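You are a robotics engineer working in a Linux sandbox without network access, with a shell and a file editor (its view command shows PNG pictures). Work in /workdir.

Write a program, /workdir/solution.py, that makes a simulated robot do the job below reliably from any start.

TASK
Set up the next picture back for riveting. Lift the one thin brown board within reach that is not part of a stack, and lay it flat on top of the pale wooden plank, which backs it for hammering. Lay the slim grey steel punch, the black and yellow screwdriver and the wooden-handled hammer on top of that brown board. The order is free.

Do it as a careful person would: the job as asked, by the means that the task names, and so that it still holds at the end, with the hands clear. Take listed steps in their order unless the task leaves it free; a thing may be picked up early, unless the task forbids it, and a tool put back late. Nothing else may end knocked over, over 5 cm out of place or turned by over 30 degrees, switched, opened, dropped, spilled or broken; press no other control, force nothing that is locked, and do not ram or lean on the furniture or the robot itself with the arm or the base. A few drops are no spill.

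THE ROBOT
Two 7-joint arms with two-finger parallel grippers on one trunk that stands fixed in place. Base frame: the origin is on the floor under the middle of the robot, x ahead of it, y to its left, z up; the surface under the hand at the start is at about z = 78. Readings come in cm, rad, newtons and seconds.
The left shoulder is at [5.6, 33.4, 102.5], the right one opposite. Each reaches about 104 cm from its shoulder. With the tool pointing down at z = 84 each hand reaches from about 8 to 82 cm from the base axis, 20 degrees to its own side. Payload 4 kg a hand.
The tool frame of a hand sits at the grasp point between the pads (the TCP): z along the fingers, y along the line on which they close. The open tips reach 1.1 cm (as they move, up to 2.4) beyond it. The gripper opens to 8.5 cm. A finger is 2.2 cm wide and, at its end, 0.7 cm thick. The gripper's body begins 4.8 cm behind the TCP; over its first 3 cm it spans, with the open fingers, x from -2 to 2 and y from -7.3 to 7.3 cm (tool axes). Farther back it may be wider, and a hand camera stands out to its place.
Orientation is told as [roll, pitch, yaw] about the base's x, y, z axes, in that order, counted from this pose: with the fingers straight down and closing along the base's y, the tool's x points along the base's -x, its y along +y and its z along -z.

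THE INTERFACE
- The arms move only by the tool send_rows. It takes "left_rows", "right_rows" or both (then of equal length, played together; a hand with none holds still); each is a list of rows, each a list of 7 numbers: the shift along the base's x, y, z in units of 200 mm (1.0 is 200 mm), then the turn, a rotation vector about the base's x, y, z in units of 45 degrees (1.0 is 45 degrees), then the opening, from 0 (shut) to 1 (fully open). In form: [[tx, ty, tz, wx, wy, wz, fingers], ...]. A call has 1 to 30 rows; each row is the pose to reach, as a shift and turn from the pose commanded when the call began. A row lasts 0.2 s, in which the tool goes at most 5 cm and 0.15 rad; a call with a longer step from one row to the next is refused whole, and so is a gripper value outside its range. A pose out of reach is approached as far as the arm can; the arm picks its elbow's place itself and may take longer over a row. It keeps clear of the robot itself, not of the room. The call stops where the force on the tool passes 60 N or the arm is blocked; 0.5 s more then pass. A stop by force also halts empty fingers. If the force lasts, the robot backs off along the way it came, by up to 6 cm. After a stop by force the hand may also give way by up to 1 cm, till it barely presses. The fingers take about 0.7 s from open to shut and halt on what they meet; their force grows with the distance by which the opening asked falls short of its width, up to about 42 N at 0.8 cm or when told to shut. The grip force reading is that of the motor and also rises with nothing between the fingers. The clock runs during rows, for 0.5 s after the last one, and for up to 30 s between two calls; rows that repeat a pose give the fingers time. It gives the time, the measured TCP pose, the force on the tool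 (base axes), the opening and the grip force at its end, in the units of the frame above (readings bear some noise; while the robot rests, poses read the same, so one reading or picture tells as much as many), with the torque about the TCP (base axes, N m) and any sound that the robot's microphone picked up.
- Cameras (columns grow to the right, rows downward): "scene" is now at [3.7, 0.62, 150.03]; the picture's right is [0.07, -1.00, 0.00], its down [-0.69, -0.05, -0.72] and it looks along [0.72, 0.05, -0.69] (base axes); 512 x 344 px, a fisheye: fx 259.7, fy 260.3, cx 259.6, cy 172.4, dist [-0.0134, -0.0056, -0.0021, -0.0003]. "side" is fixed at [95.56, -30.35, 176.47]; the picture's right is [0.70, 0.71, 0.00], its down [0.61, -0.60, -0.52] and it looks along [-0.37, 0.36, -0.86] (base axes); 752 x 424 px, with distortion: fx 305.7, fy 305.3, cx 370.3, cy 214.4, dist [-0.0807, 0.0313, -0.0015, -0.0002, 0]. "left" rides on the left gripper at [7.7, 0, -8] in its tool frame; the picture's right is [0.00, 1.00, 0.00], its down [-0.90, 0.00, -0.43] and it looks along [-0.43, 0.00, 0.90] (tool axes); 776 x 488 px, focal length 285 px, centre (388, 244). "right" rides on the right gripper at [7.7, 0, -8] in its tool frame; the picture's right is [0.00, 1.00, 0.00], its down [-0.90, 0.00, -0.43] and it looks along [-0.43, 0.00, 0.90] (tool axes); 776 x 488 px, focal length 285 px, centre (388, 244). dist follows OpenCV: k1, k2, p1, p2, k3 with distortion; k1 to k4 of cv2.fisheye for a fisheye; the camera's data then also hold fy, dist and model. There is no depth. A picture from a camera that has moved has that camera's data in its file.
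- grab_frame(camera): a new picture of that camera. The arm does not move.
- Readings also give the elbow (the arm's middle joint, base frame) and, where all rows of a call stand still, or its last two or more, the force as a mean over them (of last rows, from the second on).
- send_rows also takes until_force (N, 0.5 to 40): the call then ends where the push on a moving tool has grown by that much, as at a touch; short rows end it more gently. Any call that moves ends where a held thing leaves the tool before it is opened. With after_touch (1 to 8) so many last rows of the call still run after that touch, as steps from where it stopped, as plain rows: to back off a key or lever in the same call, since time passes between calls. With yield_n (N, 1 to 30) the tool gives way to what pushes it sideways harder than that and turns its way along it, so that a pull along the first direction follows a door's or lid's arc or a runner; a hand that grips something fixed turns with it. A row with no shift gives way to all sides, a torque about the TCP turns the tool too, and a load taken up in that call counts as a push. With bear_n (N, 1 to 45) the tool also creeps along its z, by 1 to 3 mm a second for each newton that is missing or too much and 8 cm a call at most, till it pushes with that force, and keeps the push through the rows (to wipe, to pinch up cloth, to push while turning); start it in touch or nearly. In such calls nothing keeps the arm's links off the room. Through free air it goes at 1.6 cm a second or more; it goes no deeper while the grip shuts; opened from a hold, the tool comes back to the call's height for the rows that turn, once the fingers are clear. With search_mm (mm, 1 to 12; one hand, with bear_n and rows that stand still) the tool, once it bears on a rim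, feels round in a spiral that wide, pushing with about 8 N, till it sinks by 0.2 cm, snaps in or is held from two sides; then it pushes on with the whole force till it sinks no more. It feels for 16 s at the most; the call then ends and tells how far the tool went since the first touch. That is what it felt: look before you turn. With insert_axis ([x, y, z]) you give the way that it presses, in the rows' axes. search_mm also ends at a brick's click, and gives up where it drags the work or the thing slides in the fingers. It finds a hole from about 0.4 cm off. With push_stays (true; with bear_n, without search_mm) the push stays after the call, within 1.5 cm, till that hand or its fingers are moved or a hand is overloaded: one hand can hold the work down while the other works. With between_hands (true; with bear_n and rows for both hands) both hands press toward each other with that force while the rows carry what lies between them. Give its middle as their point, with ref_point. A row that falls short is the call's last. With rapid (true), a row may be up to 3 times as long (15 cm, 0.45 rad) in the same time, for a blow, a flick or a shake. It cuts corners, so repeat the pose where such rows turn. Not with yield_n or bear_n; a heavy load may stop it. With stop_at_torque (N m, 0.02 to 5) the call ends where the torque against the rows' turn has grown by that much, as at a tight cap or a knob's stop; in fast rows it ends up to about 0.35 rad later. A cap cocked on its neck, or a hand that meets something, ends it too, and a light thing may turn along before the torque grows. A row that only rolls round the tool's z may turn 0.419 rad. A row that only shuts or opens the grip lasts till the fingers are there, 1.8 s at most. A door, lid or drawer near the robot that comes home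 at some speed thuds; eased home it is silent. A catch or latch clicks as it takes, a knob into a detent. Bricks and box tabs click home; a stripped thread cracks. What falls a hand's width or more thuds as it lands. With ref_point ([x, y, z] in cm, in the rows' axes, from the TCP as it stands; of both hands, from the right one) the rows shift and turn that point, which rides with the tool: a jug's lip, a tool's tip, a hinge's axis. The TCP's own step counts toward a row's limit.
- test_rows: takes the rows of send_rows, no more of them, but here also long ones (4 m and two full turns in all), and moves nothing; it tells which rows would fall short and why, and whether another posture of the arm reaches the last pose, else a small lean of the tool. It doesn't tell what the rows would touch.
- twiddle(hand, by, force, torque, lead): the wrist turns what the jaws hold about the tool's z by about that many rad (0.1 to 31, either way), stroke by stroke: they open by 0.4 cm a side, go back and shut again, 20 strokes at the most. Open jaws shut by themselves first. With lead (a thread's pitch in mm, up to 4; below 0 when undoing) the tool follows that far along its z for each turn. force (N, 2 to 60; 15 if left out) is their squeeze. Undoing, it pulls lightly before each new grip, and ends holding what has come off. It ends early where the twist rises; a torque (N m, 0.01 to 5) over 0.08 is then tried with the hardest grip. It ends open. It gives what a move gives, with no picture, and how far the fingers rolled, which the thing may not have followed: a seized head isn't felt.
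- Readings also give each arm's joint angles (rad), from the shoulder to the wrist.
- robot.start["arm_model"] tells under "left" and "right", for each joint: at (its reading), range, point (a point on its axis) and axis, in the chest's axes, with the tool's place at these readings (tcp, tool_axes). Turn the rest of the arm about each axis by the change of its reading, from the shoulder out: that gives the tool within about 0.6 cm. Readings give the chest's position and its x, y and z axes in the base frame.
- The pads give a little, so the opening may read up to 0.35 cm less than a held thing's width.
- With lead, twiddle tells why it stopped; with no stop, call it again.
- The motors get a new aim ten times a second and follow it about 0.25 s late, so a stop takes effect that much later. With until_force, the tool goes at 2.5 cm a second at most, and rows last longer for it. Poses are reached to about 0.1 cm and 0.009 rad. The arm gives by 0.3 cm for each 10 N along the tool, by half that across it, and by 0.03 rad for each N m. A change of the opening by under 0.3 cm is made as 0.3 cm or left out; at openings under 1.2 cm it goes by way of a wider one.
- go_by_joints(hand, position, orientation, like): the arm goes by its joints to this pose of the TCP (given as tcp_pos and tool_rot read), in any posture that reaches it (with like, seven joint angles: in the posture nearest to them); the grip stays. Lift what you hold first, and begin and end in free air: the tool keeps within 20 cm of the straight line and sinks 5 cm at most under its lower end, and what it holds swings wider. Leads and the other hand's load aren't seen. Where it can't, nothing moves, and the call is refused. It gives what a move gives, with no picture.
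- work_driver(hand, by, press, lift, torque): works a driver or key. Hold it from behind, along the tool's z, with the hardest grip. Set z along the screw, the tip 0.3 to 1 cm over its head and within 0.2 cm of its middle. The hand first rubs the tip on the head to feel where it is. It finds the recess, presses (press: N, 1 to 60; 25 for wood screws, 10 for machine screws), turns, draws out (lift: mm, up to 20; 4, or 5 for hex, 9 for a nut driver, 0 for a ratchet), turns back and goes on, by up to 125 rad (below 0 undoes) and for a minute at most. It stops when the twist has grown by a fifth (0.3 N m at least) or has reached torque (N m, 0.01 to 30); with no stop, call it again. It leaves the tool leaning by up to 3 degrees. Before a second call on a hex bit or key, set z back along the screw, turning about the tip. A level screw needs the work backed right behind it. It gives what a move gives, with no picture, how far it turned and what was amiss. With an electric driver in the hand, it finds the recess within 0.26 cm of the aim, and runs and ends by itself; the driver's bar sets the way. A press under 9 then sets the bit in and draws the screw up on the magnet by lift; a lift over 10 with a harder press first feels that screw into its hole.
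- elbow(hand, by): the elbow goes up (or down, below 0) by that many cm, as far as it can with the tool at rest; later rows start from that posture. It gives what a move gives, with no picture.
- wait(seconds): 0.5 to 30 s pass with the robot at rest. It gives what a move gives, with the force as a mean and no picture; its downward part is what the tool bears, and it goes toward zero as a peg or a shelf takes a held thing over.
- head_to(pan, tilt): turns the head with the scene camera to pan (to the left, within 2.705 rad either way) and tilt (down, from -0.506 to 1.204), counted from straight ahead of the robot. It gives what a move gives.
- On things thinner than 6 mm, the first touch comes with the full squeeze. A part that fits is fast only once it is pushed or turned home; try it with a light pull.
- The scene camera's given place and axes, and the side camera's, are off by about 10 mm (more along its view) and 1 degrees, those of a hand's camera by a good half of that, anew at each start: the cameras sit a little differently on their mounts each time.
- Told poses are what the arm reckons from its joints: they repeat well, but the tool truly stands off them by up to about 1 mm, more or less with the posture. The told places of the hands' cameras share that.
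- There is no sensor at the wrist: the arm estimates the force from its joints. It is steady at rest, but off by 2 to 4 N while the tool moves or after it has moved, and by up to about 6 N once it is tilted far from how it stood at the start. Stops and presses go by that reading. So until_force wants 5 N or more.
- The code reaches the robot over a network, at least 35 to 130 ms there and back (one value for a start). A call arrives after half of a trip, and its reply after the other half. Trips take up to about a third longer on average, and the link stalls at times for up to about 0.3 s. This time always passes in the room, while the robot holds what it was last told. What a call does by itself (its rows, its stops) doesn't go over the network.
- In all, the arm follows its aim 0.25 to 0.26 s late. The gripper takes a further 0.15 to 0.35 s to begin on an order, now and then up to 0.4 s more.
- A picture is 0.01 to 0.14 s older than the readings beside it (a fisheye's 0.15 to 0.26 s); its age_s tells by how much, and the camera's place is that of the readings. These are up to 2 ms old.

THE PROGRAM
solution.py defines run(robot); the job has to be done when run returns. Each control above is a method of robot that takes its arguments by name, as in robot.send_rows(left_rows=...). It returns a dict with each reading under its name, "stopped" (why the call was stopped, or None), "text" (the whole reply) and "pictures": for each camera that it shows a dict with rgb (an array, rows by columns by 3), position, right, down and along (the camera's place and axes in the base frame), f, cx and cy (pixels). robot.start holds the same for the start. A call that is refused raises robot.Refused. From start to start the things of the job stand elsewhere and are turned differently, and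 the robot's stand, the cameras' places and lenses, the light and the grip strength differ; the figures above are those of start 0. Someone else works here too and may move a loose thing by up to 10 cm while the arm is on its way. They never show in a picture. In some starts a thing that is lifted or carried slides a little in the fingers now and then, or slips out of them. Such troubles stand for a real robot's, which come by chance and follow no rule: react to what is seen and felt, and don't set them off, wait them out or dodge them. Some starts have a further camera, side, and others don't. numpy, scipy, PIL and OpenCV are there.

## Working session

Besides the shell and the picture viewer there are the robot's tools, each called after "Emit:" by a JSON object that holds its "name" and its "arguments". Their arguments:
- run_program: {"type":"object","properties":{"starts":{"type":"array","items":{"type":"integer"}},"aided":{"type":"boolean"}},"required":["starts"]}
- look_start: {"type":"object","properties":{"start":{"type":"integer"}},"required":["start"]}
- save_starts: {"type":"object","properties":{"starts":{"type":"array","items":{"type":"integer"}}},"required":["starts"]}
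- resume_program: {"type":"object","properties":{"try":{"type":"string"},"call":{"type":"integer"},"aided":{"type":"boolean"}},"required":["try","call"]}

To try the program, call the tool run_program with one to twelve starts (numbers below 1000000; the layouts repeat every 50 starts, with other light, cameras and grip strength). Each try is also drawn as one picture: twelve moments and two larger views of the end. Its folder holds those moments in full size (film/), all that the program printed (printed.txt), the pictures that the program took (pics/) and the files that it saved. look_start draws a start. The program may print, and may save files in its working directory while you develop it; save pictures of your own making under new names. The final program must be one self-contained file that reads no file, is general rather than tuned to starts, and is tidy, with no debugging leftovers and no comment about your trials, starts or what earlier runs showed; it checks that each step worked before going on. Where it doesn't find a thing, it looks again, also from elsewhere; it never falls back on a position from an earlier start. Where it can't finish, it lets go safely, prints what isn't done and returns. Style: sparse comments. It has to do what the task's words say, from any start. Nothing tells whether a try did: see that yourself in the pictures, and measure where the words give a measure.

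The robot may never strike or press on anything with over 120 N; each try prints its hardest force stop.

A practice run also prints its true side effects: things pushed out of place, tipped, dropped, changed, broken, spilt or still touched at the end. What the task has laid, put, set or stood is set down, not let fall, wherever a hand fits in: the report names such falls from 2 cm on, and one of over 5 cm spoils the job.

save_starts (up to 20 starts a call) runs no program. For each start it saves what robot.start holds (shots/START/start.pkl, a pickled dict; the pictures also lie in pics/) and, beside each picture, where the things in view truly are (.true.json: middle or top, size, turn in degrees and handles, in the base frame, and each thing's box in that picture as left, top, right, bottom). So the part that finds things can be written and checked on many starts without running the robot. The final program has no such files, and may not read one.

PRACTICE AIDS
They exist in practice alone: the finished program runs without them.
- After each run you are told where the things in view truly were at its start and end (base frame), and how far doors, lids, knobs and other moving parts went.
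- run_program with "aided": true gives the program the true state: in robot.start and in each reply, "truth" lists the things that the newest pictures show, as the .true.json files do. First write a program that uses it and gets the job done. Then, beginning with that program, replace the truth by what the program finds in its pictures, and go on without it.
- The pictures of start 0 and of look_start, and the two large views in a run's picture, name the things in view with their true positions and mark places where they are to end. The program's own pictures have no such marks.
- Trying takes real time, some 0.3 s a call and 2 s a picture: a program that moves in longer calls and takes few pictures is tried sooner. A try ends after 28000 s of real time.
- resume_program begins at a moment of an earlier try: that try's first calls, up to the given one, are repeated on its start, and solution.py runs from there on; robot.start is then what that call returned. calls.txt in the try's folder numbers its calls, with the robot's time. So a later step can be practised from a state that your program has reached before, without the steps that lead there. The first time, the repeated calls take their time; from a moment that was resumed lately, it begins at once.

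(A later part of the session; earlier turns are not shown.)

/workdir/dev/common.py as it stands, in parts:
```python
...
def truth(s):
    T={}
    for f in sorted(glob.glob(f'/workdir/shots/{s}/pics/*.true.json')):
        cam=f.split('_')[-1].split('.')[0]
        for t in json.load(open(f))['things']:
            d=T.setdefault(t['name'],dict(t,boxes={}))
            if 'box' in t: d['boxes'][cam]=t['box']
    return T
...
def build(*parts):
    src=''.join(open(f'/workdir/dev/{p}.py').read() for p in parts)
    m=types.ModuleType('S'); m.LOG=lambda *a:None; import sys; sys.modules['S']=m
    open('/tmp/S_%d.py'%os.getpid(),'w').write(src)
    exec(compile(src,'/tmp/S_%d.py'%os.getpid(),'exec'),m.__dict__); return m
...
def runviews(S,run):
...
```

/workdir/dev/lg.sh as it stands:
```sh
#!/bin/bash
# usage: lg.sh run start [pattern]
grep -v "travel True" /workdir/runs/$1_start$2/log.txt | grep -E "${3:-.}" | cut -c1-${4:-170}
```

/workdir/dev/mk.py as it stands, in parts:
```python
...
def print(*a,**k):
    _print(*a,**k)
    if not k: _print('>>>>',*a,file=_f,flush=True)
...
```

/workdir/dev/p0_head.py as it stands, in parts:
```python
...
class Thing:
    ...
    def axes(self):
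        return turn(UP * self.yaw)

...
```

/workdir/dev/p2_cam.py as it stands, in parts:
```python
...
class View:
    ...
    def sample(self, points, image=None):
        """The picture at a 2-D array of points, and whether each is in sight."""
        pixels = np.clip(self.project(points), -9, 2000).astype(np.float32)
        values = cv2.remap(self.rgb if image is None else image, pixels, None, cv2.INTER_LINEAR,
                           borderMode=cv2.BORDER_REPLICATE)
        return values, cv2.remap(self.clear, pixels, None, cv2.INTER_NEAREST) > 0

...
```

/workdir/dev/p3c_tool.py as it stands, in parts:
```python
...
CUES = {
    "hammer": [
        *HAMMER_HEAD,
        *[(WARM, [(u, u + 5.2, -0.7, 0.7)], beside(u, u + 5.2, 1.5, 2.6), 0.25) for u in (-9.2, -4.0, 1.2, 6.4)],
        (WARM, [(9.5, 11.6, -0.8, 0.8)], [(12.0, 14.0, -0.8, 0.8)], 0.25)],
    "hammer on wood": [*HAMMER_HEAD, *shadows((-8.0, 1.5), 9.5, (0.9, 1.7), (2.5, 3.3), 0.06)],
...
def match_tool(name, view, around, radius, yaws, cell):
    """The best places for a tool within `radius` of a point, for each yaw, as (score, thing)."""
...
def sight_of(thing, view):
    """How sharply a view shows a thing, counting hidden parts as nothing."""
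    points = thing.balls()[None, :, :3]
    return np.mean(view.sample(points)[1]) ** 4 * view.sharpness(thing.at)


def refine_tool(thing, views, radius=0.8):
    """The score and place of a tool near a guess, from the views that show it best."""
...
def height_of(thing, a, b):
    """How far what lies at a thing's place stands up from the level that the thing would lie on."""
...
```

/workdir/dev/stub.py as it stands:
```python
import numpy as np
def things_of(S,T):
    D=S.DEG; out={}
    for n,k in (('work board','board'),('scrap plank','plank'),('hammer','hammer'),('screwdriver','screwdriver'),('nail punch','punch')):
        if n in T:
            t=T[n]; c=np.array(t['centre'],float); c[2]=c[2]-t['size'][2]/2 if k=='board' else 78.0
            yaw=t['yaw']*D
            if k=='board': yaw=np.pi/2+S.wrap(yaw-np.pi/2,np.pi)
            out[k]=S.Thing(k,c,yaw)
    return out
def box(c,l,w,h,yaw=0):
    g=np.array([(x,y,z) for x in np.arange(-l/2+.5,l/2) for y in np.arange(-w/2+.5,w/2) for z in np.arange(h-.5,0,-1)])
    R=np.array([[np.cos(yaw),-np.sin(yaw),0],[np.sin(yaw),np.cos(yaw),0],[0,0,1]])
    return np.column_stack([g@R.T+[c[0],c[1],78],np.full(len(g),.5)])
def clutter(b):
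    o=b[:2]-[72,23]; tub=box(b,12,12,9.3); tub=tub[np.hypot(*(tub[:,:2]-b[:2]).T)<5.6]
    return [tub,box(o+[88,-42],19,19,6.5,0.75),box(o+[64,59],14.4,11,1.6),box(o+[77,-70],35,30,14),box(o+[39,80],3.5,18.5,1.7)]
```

```bash
cd /workdir/dev && ./lg.sh 012 20 'sightings screw|plan screw' 175 | head -8; echo; ./lg.sh 012 20 '.' 230 | grep -m1 -A9 'plan hammer'; echo; ./lg.sh 012 20 ' at \[' 200 | sed -n '2p;9,11p;17,22p'
```

```text
  16 sightings screwdriver [(0.6, [30.4, -0.8, 78.0], 126), (0.57, [71.6, 48.7, 78.0], 357), (0.55, [71.6, 51.6, 78.0], 24)]
  25 sightings screwdriver [(0.56, [105.3, -13.0, 78.0], 272), (0.55, [106.8, -4.3, 78.0], 72), (0.53, [66.6, -9.0, 78.0], 264)]
  26 sightings screwdriver [(0.51, [38.4, -7.3, 78.0], 120), (0.45, [25.6, 19.0, 78.0], 148), (0.41, [39.0, -6.9, 78.0], 110)]
  27 sightings screwdriver [(0.65, [71.3, 48.6, 78.0], 357), (0.64, [71.3, 48.5, 78.0], -3), (0.58, [71.8, 50.2, 78.0], 15)]
  27 plan screwdriver(71.3 48.6 78.0 357) (pinch(-7.4 lean 62 face 0), 50, 8.54, screwdriver(55.9 -1.5 79.5 110))
  28 sightings screwdriver [(0.57, [71.3, 48.6, 78.0], -3), (0.56, [71.8, 50.3, 78.0], 15), (0.56, [71.8, 50.3, 78.0], 15)]
  29 sightings screwdriver [(0.48, [104.0, -11.9, 78.0], 252), (0.44, [106.3, -11.6, 78.0], 327), (0.43, [106.8, -10.8, 78.0], 336)]
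  30 sightings screwdriver [(0.53, [90.6, -1.8, 78.0], 142), (0.46, [89.9, -1.5, 78.0], 138), (0.42, [105.6, -2.7, 78.0], 86)]

  35 plan hammer(95.6 -6.0 78.0 170) (pinch(-3.5 lean 52 face 180), 12, 5.8, hammer(45.8 -5.1 79.5 290))
  35 low 0.49 0.65
  35 touch [98.18 -6.58 80.06] [-1.1 -1.8  0.1] stopped in row 13 (right hand): the force on the tool changed by as much as was asked; the commanded pose now lies on the row's line, as far along as the tool got
  35 rise 0.14
  35 holds hammer 2.11 [-0.6 -3.1  1. ] [ 0.31 -0.43  0.12]
>>>> Trying again: the hammer did not come along.
  35 at [97.68 -6.88 80.93] 2.11 None
  36 sightings hammer [(0.78, [95.3, -6.7, 78.0], 182), (0.69, [91.7, -7.0, 78.0], 0), (0.17, [99.0, -38.4, 78.0], 178)]
  38 sightings hammer [(0.79, [95.3, -6.8, 78.0], 182), (0.79, [95.4, -6.7, 78.0], 182), (0.72, [91.7, -7.1, 78.0], 2)]
  38 plan hammer(95.3 -6.8 78.0 182) (pinch(-3.5 lean 52 face 180), 12, 5.8, hammer(45.8 -5.1 79.5 290))

  27 at [63.23 48.11 83.59] 8.53 None
  35 at [97.68 -6.88 80.93] 2.11 None
  38 at [97.57 -6.9  80.89] 2.11 None
  41 at [97.35 -7.02 80.89] 2.11 None
  68 at [96.49 -6.67 83.8 ] 2.11 stopped in row 3 (right hand): the arm was blocked; the commanded pose is now the measured one
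  71 at [98.05 -7.02 80.82] 2.07 None
  75 at [96.85 -7.   87.78] 2.11 None
  78 at [98.17 -7.49 80.76] 2.07 None
  81 at [96.57 -7.77 84.94] 2.11 None
  84 at [98.09 -8.06 80.81] 2.07 None
```

```bash
cd /workdir/dev && cat > dbg.py <<'EOF'
from common import *
import stub,sys
S=build('p0_head','p1_arm','p2_cam','p3b_slab','p3c_tool'); D=S.DEG
V,P=runviews(S,'012_start20'); n='screwdriver'; th=stub.things_of(S,truth(20))[n]; ims=[]
for p in sorted(P[:9],key=lambda p:-S.sight_of(th,p[0]))[:4]:
    v=p[0]; sc,t=S.refine_tool(th,[v],1.0); C=S.CUES[n]; out=[]
    for c in C:
        S.CUES[n]=[c]; out.append(S.match_tool(n,v,t.at,0.01,[t.yaw],0.12)[0][0])
    S.CUES[n]=C
    print(v.name,'%.1f %.2f h%.1f'%(S.sight_of(th,v),sc,S.height_of(t,*p)),np.array(out))
    a,b=np.meshgrid(np.arange(-14,14,0.08),np.arange(-5,5,0.08)); ims.append(v.sample(th.at+np.stack([a,-b,0*a+1],-1)@th.axes.T)[0].copy())
cv2.imwrite('a.png',np.vstack([np.hstack(ims[:2]),np.hstack(ims[2:])])[...,::-1])
EOF
python dbg.py
```

```text
057_right.png 7.3 0.70 h1.3 [0.76 0.79 0.74 0.75 0.72 0.7  0.84 0.62]
047_right.png 6.5 0.73 h0.3 [0.74 0.77 0.78 0.75 0.71 0.7  0.84 0.7 ]
040_right.png 1.8 0.71 h2.1 [0.67 0.76 0.8  0.74 0.67 0.65 0.81 0.74]
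010_right.png 0.5 0.34 h0.5 [0.3  0.3  0.3  0.3  0.3  0.3  0.3  0.73]
```

View /workdir/dev/a.png

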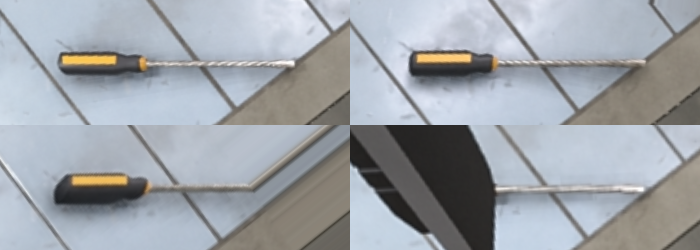

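```bash
cd /workdir/dev && wc -l p*.py && cat p0_head.py p1_arm.py p2_cam.py
```

```text
  151 p0_head.py
  140 p1_arm.py
  161 p2_cam.py
   32 p3a_stereo.py
  113 p3b_slab.py
  143 p3c_tool.py
  236 p4_plan.py
   75 p5_move.py
  326 p6_job.py
   26 plantest.py
   20 punchprof.py
   23 punchtest.py
   12 punchvis.py
 1458 total
"""Lay the loose brown board on the plank, then the punch, screwdriver and hammer on the board.

Lengths are in cm and angles in rad, in the robot's base frame.
"""
import functools
import itertools
from dataclasses import dataclass, replace

import cv2
import numpy as np
from scipy import ndimage
from scipy.optimize import least_squares
from scipy.spatial import cKDTree
from scipy.spatial.transform import Rotation

UP = np.array([0.0, 0.0, 1.0])
DOWN = np.diag([-1.0, 1.0, -1.0])
DEG = np.pi / 180
BENCH = 78.0
FULL_OPEN = 8.54
PINCH_OPENING = 3.4
LAY_OPENING = 3.8
LENS = np.array([7.7, 0.0, -8.0])
SIGHT = np.array([-0.22, 0.0, 0.975])
BASELINE = 7.0
NOTHING = np.zeros((0, 4))


class Trouble(Exception):
    """A step did not work."""


def need(done, what):
    if not done:
        raise Trouble(what)


# ---------------------------------------------------------------- geometry

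def unit(v):
    return np.asarray(v, float) / np.linalg.norm(v)


def wrap(angle, period=2 * np.pi):
    return (angle + period / 2) % period - period / 2


def heading(angle):
    return np.array([np.cos(angle), np.sin(angle), 0.0])


def bearing(v):
    return np.arctan2(v[1], v[0])


def turn(rotvec):
    return cv2.Rodrigues(np.asarray(rotvec, float))[0]


def turn_of(matrix):
    return Rotation.from_matrix(matrix).as_rotvec()


def aim(azimuth, lean=0.0):
    """Tool axes with level jaws: the camera stands out, and the fingers lean, toward the azimuth."""
    out = heading(azimuth)
    z = out * np.sin(lean) - UP * np.cos(lean)
    x = out * np.cos(lean) + UP * np.sin(lean)
    return np.column_stack([x, np.cross(z, x), z])


def sideways(azimuth, dip=0.0):
    """Tool axes with one jaw above the other, the fingers dipping toward the azimuth."""
    z = heading(azimuth) * np.cos(dip) - UP * np.sin(dip)
    x = unit(np.cross(z, UP))
    return np.column_stack([x, np.cross(z, x), z])


def straight(p0, r0, p1, r1, step=3.5, swing=0.12):
    w = turn_of(r1 @ r0.T)
    n = int(max(1, np.ceil(np.linalg.norm(p1 - p0) / step), np.ceil(np.linalg.norm(w) / swing)))
    return [(p0 + (p1 - p0) * i / n, turn(w * i / n) @ r0) for i in range(1, n + 1)]


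def carried(balls, p, rot):
    """Balls (x, y, z, radius) of a local frame, placed at a pose."""
    return np.column_stack([p + balls[:, :3] @ rot.T, balls[:, 3]])


def chain(a, b, step=0.7):
    """Balls from ball a to ball b."""
    return np.linspace(a, b, int(np.linalg.norm(np.subtract(a, b)[:3]) / step) + 2)


# ---------------------------------------------------------------- the things

SLABS = {"board": (45.0, 22.2, 0.3), "plank": (30.0, 20.0, 1.2)}


@dataclass(frozen=True)
class Tool:
    """A tool lying along its own x axis, heavy end first."""
    balls: np.ndarray
    grips: tuple
    thickness: float
    axis_height: float
    lane: float


TOOLS = {
    "hammer": Tool(np.vstack([chain((-10.5, -3.2, 1.2, 1.2), (-10.5, 3.2, 1.2, 1.2)),
                              chain((-9.0, 0, 1.2, 0.95), (10.4, 0, 1.0, 1.3))]), (-6.5, -5.0, -3.5), 2.0, 1.15, 4.8),
    "screwdriver": Tool(np.vstack([chain((-8.6, 0, 0.85, 0.85), (-3.4, 0, 0.85, 0.85)),
                                   chain((-2.2, 0, 0.8, 0.25), (9.2, 0, 0.7, 0.25))]), (-5.0, -6.2, -7.4), 1.7, 0.85, -6.0),
    "punch": Tool(chain((-4.1, 0, 0.45, 0.45), (4.2, 0, 0.45, 0.4)), (-0.8,), 0.9, 0.45, -1.8),
}


@dataclass(frozen=True)
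class Thing:
    """A thing lying level; `at` is the middle of its outline, at the height of its underside."""
    name: str
    at: np.ndarray
    yaw: float

    @property
    def axes(self):
        return turn(UP * self.yaw)

    @property
    def top(self):
        return self.at[2] + SLABS[self.name][2]

    def balls(self):
        if self.name in TOOLS:
            return carried(TOOLS[self.name].balls, self.at, self.axes)
        length, width, thickness = SLABS[self.name]
        u, v = np.meshgrid(np.linspace(-1, 1, 31) * length / 2, np.linspace(-1, 1, 15) * width / 2)
        half = np.full(u.size, thickness / 2)
        return carried(np.column_stack([u.ravel(), v.ravel(), half, half]), self.at, self.axes)

    def apart(self, other):
        """How far the ends of one have to move to lie where the other's do."""
        swing = abs(wrap(self.yaw - other.yaw, 2 * np.pi if self.name in ("hammer", "screwdriver") else np.pi))
        reach = np.linalg.norm(self.balls()[:, :2] - self.at[:2], axis=1).max()
        return np.linalg.norm(self.at - other.at) + reach * swing

    def inset(self, points):
        """How far inside a slab's outline the points lie, seen from above."""
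        local = (np.asarray(points)[..., :3] - self.at) @ self.axes
        return np.min(np.array(SLABS[self.name][:2]) / 2 - np.abs(local[..., :2]), axis=-1)

# ---------------------------------------------------------------- the arm

def tip_depth(width):
    """How far the finger tips reach beyond the TCP at this opening."""
    return np.sqrt(5.75 ** 2 - (3.7 - (FULL_OPEN - width) / 2) ** 2) - 3.3


@functools.lru_cache(None)
def hand_spheres(width):
    """The hand and wrist as spheres (x, y, z, radius) in the tool frame."""
    tip, half = tip_depth(width), width / 2
    knuckle = np.array([np.interp(width, [0, 4, FULL_OPEN], [5.5, 6.05, 6.2]),
                        np.interp(width, [0, 4, FULL_OPEN], [-6.35, -7.3, -8.7])])
    joint = np.array([half + 2.55, tip - 5.1])
    balls = []
    for side in (-1, 1):
        for x in (-0.75, 0.75):
            balls += [(x, side * (half + 0.35), tip - d, 0.35) for d in (0.3, 1.2, 2.2, 3.3)]
            balls.append((x * 1.7, side * (half + 0.8), tip - 4.5, 0.7))
            for s in (0, 0.5, 1):
                y, z = joint + s * (knuckle - joint)
                balls.append((x, side * y, z, 0.7))
        balls.append((0, side * 2.4, -8.0, 2.3))
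        balls.append((5.3, side * 2.6, -15.5, 2.4))
    balls += [(8.1, 0, -9.9, 2.0), (-4.0, 0, -10.1, 2.4), (0, 0, -31.0, 5.6)]
    balls += [(0, 0, z, 4.0) for z in (-13.0, -17.0, -21.0, -25.0)]
    return np.array(balls)


class Arm:
    def __init__(self, robot, hand):
        self.robot, self.hand = robot, hand
        model = robot.start["arm_model"][hand]
        chest = np.array(robot.start["chest axes"]).T
        origin = np.array(robot.start["chest position"])
        self.q0 = np.array(model["at"])
        self.low, self.high = np.array(model["range"]).T
        self.points = np.array(model["point"]) @ chest.T + origin
        self.axes = np.array([unit(a) for a in np.array(model["axis"]) @ chest.T])
        self.tcp0 = chest @ np.array(model["tcp"]) + origin
        self.tool0 = chest @ np.array(model["tool_axes"]).T
        tcp, self.upright, joints, axes = self.forward(np.zeros(7))
        self.shoulder = np.array([joints[0, 0], joints[0, 1], joints[1, 2]])
        self.upper, self.fore, self.wrist = np.diff([joints[1, 2], joints[3, 2], joints[5, 2], tcp[2]])
        self.signs = np.sign(axes[:, 1] + axes[:, 2])
        self.width = robot.start[hand + "_grip_width"]
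        self.note(robot.start)

    def forward(self, q):
        rot, shift, points, axes = np.eye(3), np.zeros(3), [], []
        for point, axis, angle in zip(self.points, self.axes, q - self.q0):
            points.append(rot @ point + shift)
            axes.append(rot @ axis)
            step = turn(axis * angle)
            shift = shift + rot @ (point - step @ point)
            rot = rot @ step
        return rot @ self.tcp0 + shift, rot @ self.tool0, np.array(points), np.array(axes)

    def posture(self, p, rot, like=None, slack=1.0):
        """Elbow-up joint angles for a pose, or None if it is not well within the joints' ranges."""
        to_wrist = p - self.wrist * rot[:, 2] - self.shoulder
        span = np.linalg.norm(to_wrist)
        if not 27.5 <= span <= self.upper + self.fore - slack:
            return None
        bend = np.arccos((span ** 2 - self.upper ** 2 - self.fore ** 2) / (2 * self.upper * self.fore))
        swing = bearing(to_wrist)
        drop = np.arccos(to_wrist[2] / span) - np.arcsin(self.fore * np.sin(bend) / span)
        m = turn([0, -drop - bend, 0]) @ turn([0, 0, -swing]) @ rot @ self.upright.T
        roll = np.arctan2(m[1, 2], m[0, 2])
        total = np.arctan2(m[1, 0] - m[0, 1], m[0, 0] + m[1, 1])
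        flex = np.arccos(np.clip(m[2, 2], -1, 1))
        options = [wrap(self.signs * [swing, drop, 0, bend, a, b, total - a])
                   for a, b in ((roll, flex), (roll + np.pi, -flex))]
        margin = np.array([0.2, 0.2, 0.2, 0, 0.3, 0.1, 0.2])
        options = [q for q in options if np.all((q > self.low + margin) & (q < self.high - margin))]
        like = np.array([0, 0, 0, 0, 0, 1.0, 0]) if like is None else like
        return min(options, key=lambda q: np.sum((q - like)[4:] ** 2 * [2, 2, 1]), default=None)

    def note(self, reply, goal=None):
        """Keep a reply's readings, and tell whether the hand arrived at the goal."""
        read = lambda name: np.array(reply[f"{self.hand}_{name}"])
        self.q, self.force, self.torque = read("joint angles"), read("wrist_force"), read("torque")
        self.gap, self.stopped = float(read("grip_width")), reply.get("stopped")
        self.at = read("tcp_pos"), Rotation.from_euler("xyz", read("tool_rot")).as_matrix() @ DOWN
        self.p, self.rot = self.at
        if goal is None or self.stopped:
            return False
        if np.linalg.norm(goal[0] - self.p) > 0.7 or np.linalg.norm(turn_of(goal[1] @ self.rot.T)) > 0.07:
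            return False
        self.p, self.rot = goal
        return True

    def play(self, poses, width=None, **options):
        if width is not None:
            self.width = width
        opening = float(np.clip(self.width / FULL_OPEN, 0, 1))
        for first in range(0, len(poses), 30):
            part = poses[first:first + 30]
            rows = [[*((p - self.p) / 20).tolist(), *(turn_of(r @ self.rot.T) / (45 * DEG)).tolist(), opening]
                    for p, r in part]
            if not self.note(self.robot.send_rows(**{self.hand + "_rows": rows}, **options), part[-1]):
                return False
        return True

    def line(self, p, rot=None, step=3.5, swing=0.12, **options):
        rot = self.rot if rot is None else rot
        return self.play(straight(self.p, self.rot, np.asarray(p, float), rot, step, swing), **options)

    def grip(self, width):
        self.play([(self.p, self.rot)] * 3, width)

    def sweep(self, q, p, rot, lift=0.0):
        """Poses along an even turn of the joints from here to q, arched by `lift` and bent to end at the pose."""
        shares = np.linspace(0, 1, int(max(np.abs(q - self.q).max(), 3 * lift) / 0.02) + 3)
        arch = np.array([0, -self.signs[1] * lift, 0, 0, 0, 0, 0])
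        raw = [self.forward(self.q + (q - self.q) * k + arch * np.sin(np.pi * k) ** 0.7)[:2] for k in shares]
        (p0, r0), (p1, r1) = raw[0], raw[-1]
        w0, w1 = turn_of(self.rot @ r0.T), turn_of(rot @ r1.T)
        fine = [(a + (self.p - p0) * (1 - k) + (p - p1) * k, turn(w0 * (1 - k) + w1 * k) @ r)
                for k, (a, r) in zip(shares, raw)]
        poses, last = [], fine[0]
        for before, (a, r) in zip(fine, fine[1:]):
            if np.linalg.norm(a - last[0]) > 4.0 or np.linalg.norm(turn_of(r @ last[1].T)) > 0.13:
                poses.append(before)
                last = before
        return poses + [(p, rot)]

    def settle(self, q, p, rot):
        """Take the planned posture, if the arm has picked another."""
        if np.abs(self.q - q)[:4].max() < 0.25 and np.linalg.norm(self.p - p) < 0.1:
            return True
        angles = Rotation.from_matrix(rot @ DOWN).as_euler("xyz")
        try:
            reply = self.robot.go_by_joints(hand=self.hand, position=p.tolist(), orientation=angles.tolist(),
                                            like=q.tolist())
        except self.robot.Refused:
            return np.linalg.norm(self.p - p) < 0.1
        self.note(reply)
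        return self.line(p, rot)

# ---------------------------------------------------------------- cameras

class Grid:
    """A top-down raster of the bench: rows run along x, columns along y."""

    def __init__(self, x0, x1, y0, y1, cell):
        self.x0, self.y0, self.cell = x0, y0, cell
        self.shape = int((x1 - x0) / cell), int((y1 - y0) / cell)

    @classmethod
    def around(cls, p, radius, cell):
        return cls(p[0] - radius, p[0] + radius, p[1] - radius, p[1] + radius, cell)

    def place(self, row, col, z):
        row, col = np.broadcast_arrays(row, col)
        return np.stack([self.x0 + row * self.cell, self.y0 + col * self.cell, np.full(row.shape, z)], -1)

    def points(self, z):
        return self.place(*np.indices(self.shape), z)

    def index(self, p):
        p = np.asarray(p)
        return (np.clip(np.rint((p[..., 0] - self.x0) / self.cell).astype(int), 0, self.shape[0] - 1),
                np.clip(np.rint((p[..., 1] - self.y0) / self.cell).astype(int), 0, self.shape[1] - 1))


class View:
    """A picture with its camera's pose. `mount` corrects the told pose: a shift and a turn in camera axes."""

    def __init__(self, picture, mount=np.zeros(6), arm=None):
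        self.rgb = np.ascontiguousarray(picture["rgb"])
        self.told = (np.array(picture["position"], float),
                     np.column_stack([picture[k] for k in ("right", "down", "along")]))
        self.focal = np.array([picture["f"], picture.get("fy", picture["f"])])
        self.centre = np.array([picture["cx"], picture["cy"]]) - 0.5
        self.fisheye = np.array(picture["dist"]) if picture.get("model") == "fisheye" else None
        self.hand = None if arm is None else (*arm.at, arm.gap)
        self.set_mount(mount)
        self.mask_hand()

    def set_mount(self, mount):
        self.eye = self.told[0] + self.told[1] @ mount[:3]
        self.axes = self.told[1] @ turn(mount[3:])

    def mask_hand(self):
        self.clear = np.zeros(self.rgb.shape[:2], np.uint8)
        self.clear[3:-3, 3:-3] = 1
        if self.hand is not None:
            p, rot, gap = self.hand
            balls = hand_spheres(round(gap, 1))
            palm = np.array([(0, y, -6.5, 1.7) for y in (-2.5, 2.5)])
            parts = [palm]
            for side in (-1, 1):
                own = balls[(balls[:, 1] * side > 0) & (balls[:, 3] < 1)]
                parts += [own[own[:, 3] < 0.5], own[own[:, 3] > 0.5], own[np.abs(own[:, 2] + 2) < 1.5]]
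            box = np.array(list(itertools.product((-1, 1), repeat=3)))
            for part in parts:
                corners = (part[:, None, :3] + box * (part[:, None, 3:] + 0.3)).reshape(-1, 3)
                pixels = np.clip(self.project(p + corners @ rot.T), -2000, 2000)
                cv2.fillConvexPoly(self.clear, cv2.convexHull(pixels.astype(np.int32)), 0)

    def hide_columns(self, tops):
        """Mask what stands between the camera and the bench."""
        tops = tops[(tops - self.eye) @ self.axes[:, 2] > 4]
        widths = 1.5 * self.focal[0] / ((tops - self.eye) @ self.axes[:, 2])
        ends = [np.clip(self.project(p), -3000, 3000).astype(int).tolist() for p in (tops, tops * [1, 1, 0] + UP * (BENCH + 2))]
        for top, foot, width in zip(*ends, widths):
            cv2.line(self.clear, top, foot, 0, int(width) + 1)

    def hide_slab(self, slab):
        points = slab.at + outline(slab.name)[0] @ slab.axes.T
        pixels = self.project(points[(points - self.eye) @ self.axes[:, 2] > 3])
        if len(pixels):
            cv2.fillConvexPoly(self.clear, cv2.convexHull(np.clip(pixels, -3000, 3000).astype(np.int32)), 0)

    def project(self, points):
        c = (points - self.eye) @ self.axes
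        if self.fisheye is None:
            return c[..., :2] / np.maximum(c[..., 2:], 1e-3) * self.focal + self.centre
        radius = np.maximum(np.linalg.norm(c[..., :2], axis=-1, keepdims=True), 1e-9)
        angle = np.arctan2(radius, c[..., 2:])
        return c[..., :2] / radius * angle * np.polyval([*self.fisheye[::-1], 1], angle ** 2) * self.focal + self.centre

    def rays(self, pixels):
        xy = (np.asarray(pixels, float) - self.centre) / self.focal
        if self.fisheye is not None:
            radius = np.maximum(np.linalg.norm(xy, axis=-1, keepdims=True), 1e-9)
            angle = radius
            for _ in range(5):
                angle = radius / np.polyval([*self.fisheye[::-1], 1], angle ** 2)
            xy = xy / radius * np.tan(angle)
        return np.concatenate([xy, np.ones_like(xy[..., :1])], -1) @ self.axes.T

    def onto(self, pixels, z):
        rays = self.rays(pixels)
        return self.eye + rays * ((z - self.eye[2]) / rays[..., 2])[..., None]

    def sample(self, points, image=None):
        """The picture at a 2-D array of points, and whether each is in sight."""
        pixels = np.clip(self.project(points), -9, 2000).astype(np.float32)
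        values = cv2.remap(self.rgb if image is None else image, pixels, None, cv2.INTER_LINEAR,
                           borderMode=cv2.BORDER_REPLICATE)
        return values, cv2.remap(self.clear, pixels, None, cv2.INTER_NEAREST) > 0

    def sharpness(self, points):
        """Pixels per cm of a level surface, in its most foreshortened direction."""
        away = points - self.eye
        distance = np.linalg.norm(away, axis=-1)
        return self.focal[0] * np.abs(away[..., 2]) / distance / np.maximum(away @ self.axes[:, 2], 0.3 * distance)


def log_grey(rgb):
    return np.log(cv2.cvtColor(rgb, cv2.COLOR_RGB2GRAY).astype(np.float32) + 8)


def match_bench(a, b, z, grid, reach):
    """Pixel pairs of bench details that two views both show."""
    (ia, oka), (ib, okb) = (v.sample(grid.points(z)) for v in (a, b))
    ga, gb = (cv2.GaussianBlur(log_grey(i), (0, 0), 0.8) for i in (ia, ib))
    half, span = 11, int(reach / grid.cell)
    usable = oka & okb & (np.minimum(a.sharpness(grid.points(z)), b.sharpness(grid.points(z))) > 2.8)
    usable = cv2.erode(usable.astype(np.uint8), np.ones((2 * half + 5,) * 2), borderValue=0)
    rim = half + span + 1
    usable[:rim] = usable[-rim:] = usable[:, :rim] = usable[:, -rim:] = 0
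    corners = cv2.goodFeaturesToTrack(ga, 120, 0.01, 14, mask=usable, blockSize=9)
    pairs = []
    for col, row in ([] if corners is None else corners[:, 0].astype(int)):
        patch = ga[row - half:row + half + 1, col - half:col + half + 1]
        fit = cv2.matchTemplate(gb[row - rim:row + rim + 1, col - rim:col + rim + 1], patch, cv2.TM_CCOEFF_NORMED)
        i, j = np.unravel_index(fit.argmax(), fit.shape)
        if fit[i, j] < 0.8 or not (0 < i < len(fit) - 1 and 0 < j < len(fit) - 1):
            continue
        top = fit[i - 1:i + 2, j - 1:j + 2]
        slope = np.array([top[2, 1] - top[0, 1], top[1, 2] - top[1, 0]]) / 2
        mixed = (top[2, 2] + top[0, 0] - top[0, 2] - top[2, 0]) / 4
        bend = np.array([[top[2, 1] + top[0, 1] - 2 * top[1, 1], mixed], [mixed, top[1, 2] + top[1, 0] - 2 * top[1, 1]]])
        if np.linalg.eigvalsh(bend).max() < -0.012:
            shift = np.array([i, j]) - span - 1 - np.clip(np.linalg.solve(bend, slope), -1, 1)
            pairs.append([a.project(grid.place(row, col, z)), b.project(grid.place(row + shift[0], col + shift[1], z))])
    return np.array(pairs).reshape(-1, 2, 2)


def calibrate(views):
    """The hand camera's mounting error that makes the views agree on the bench."""
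    grid, mount = Grid(22, 112, -56, 64, 0.15), np.zeros(6)
    spread = np.array([0.6, 0.6, 0.6, 0.012, 0.012, 0.012])
    for reach, tolerances in ((3.6, (1.0, 0.4, 0.15)), (0.6, (0.1, 0.05))):
        matches = [(a, b, match_bench(a, b, BENCH, grid, reach)) for a, b in itertools.combinations(views, 2)]

        def misfit(mount, tolerance):
            for view in views:
                view.set_mount(mount)
            gaps = np.concatenate([np.linalg.norm(a.onto(m[:, 0], BENCH) - b.onto(m[:, 1], BENCH), axis=1)
                                   for a, b, m in matches])
            return np.r_[np.sqrt(np.log1p((gaps / tolerance) ** 2)), mount / spread]

        for tolerance in tolerances:
            mount = least_squares(misfit, mount, x_scale=spread, args=(tolerance,), max_nfev=40).x
        misfit(mount, 1.0)
    return mount
```

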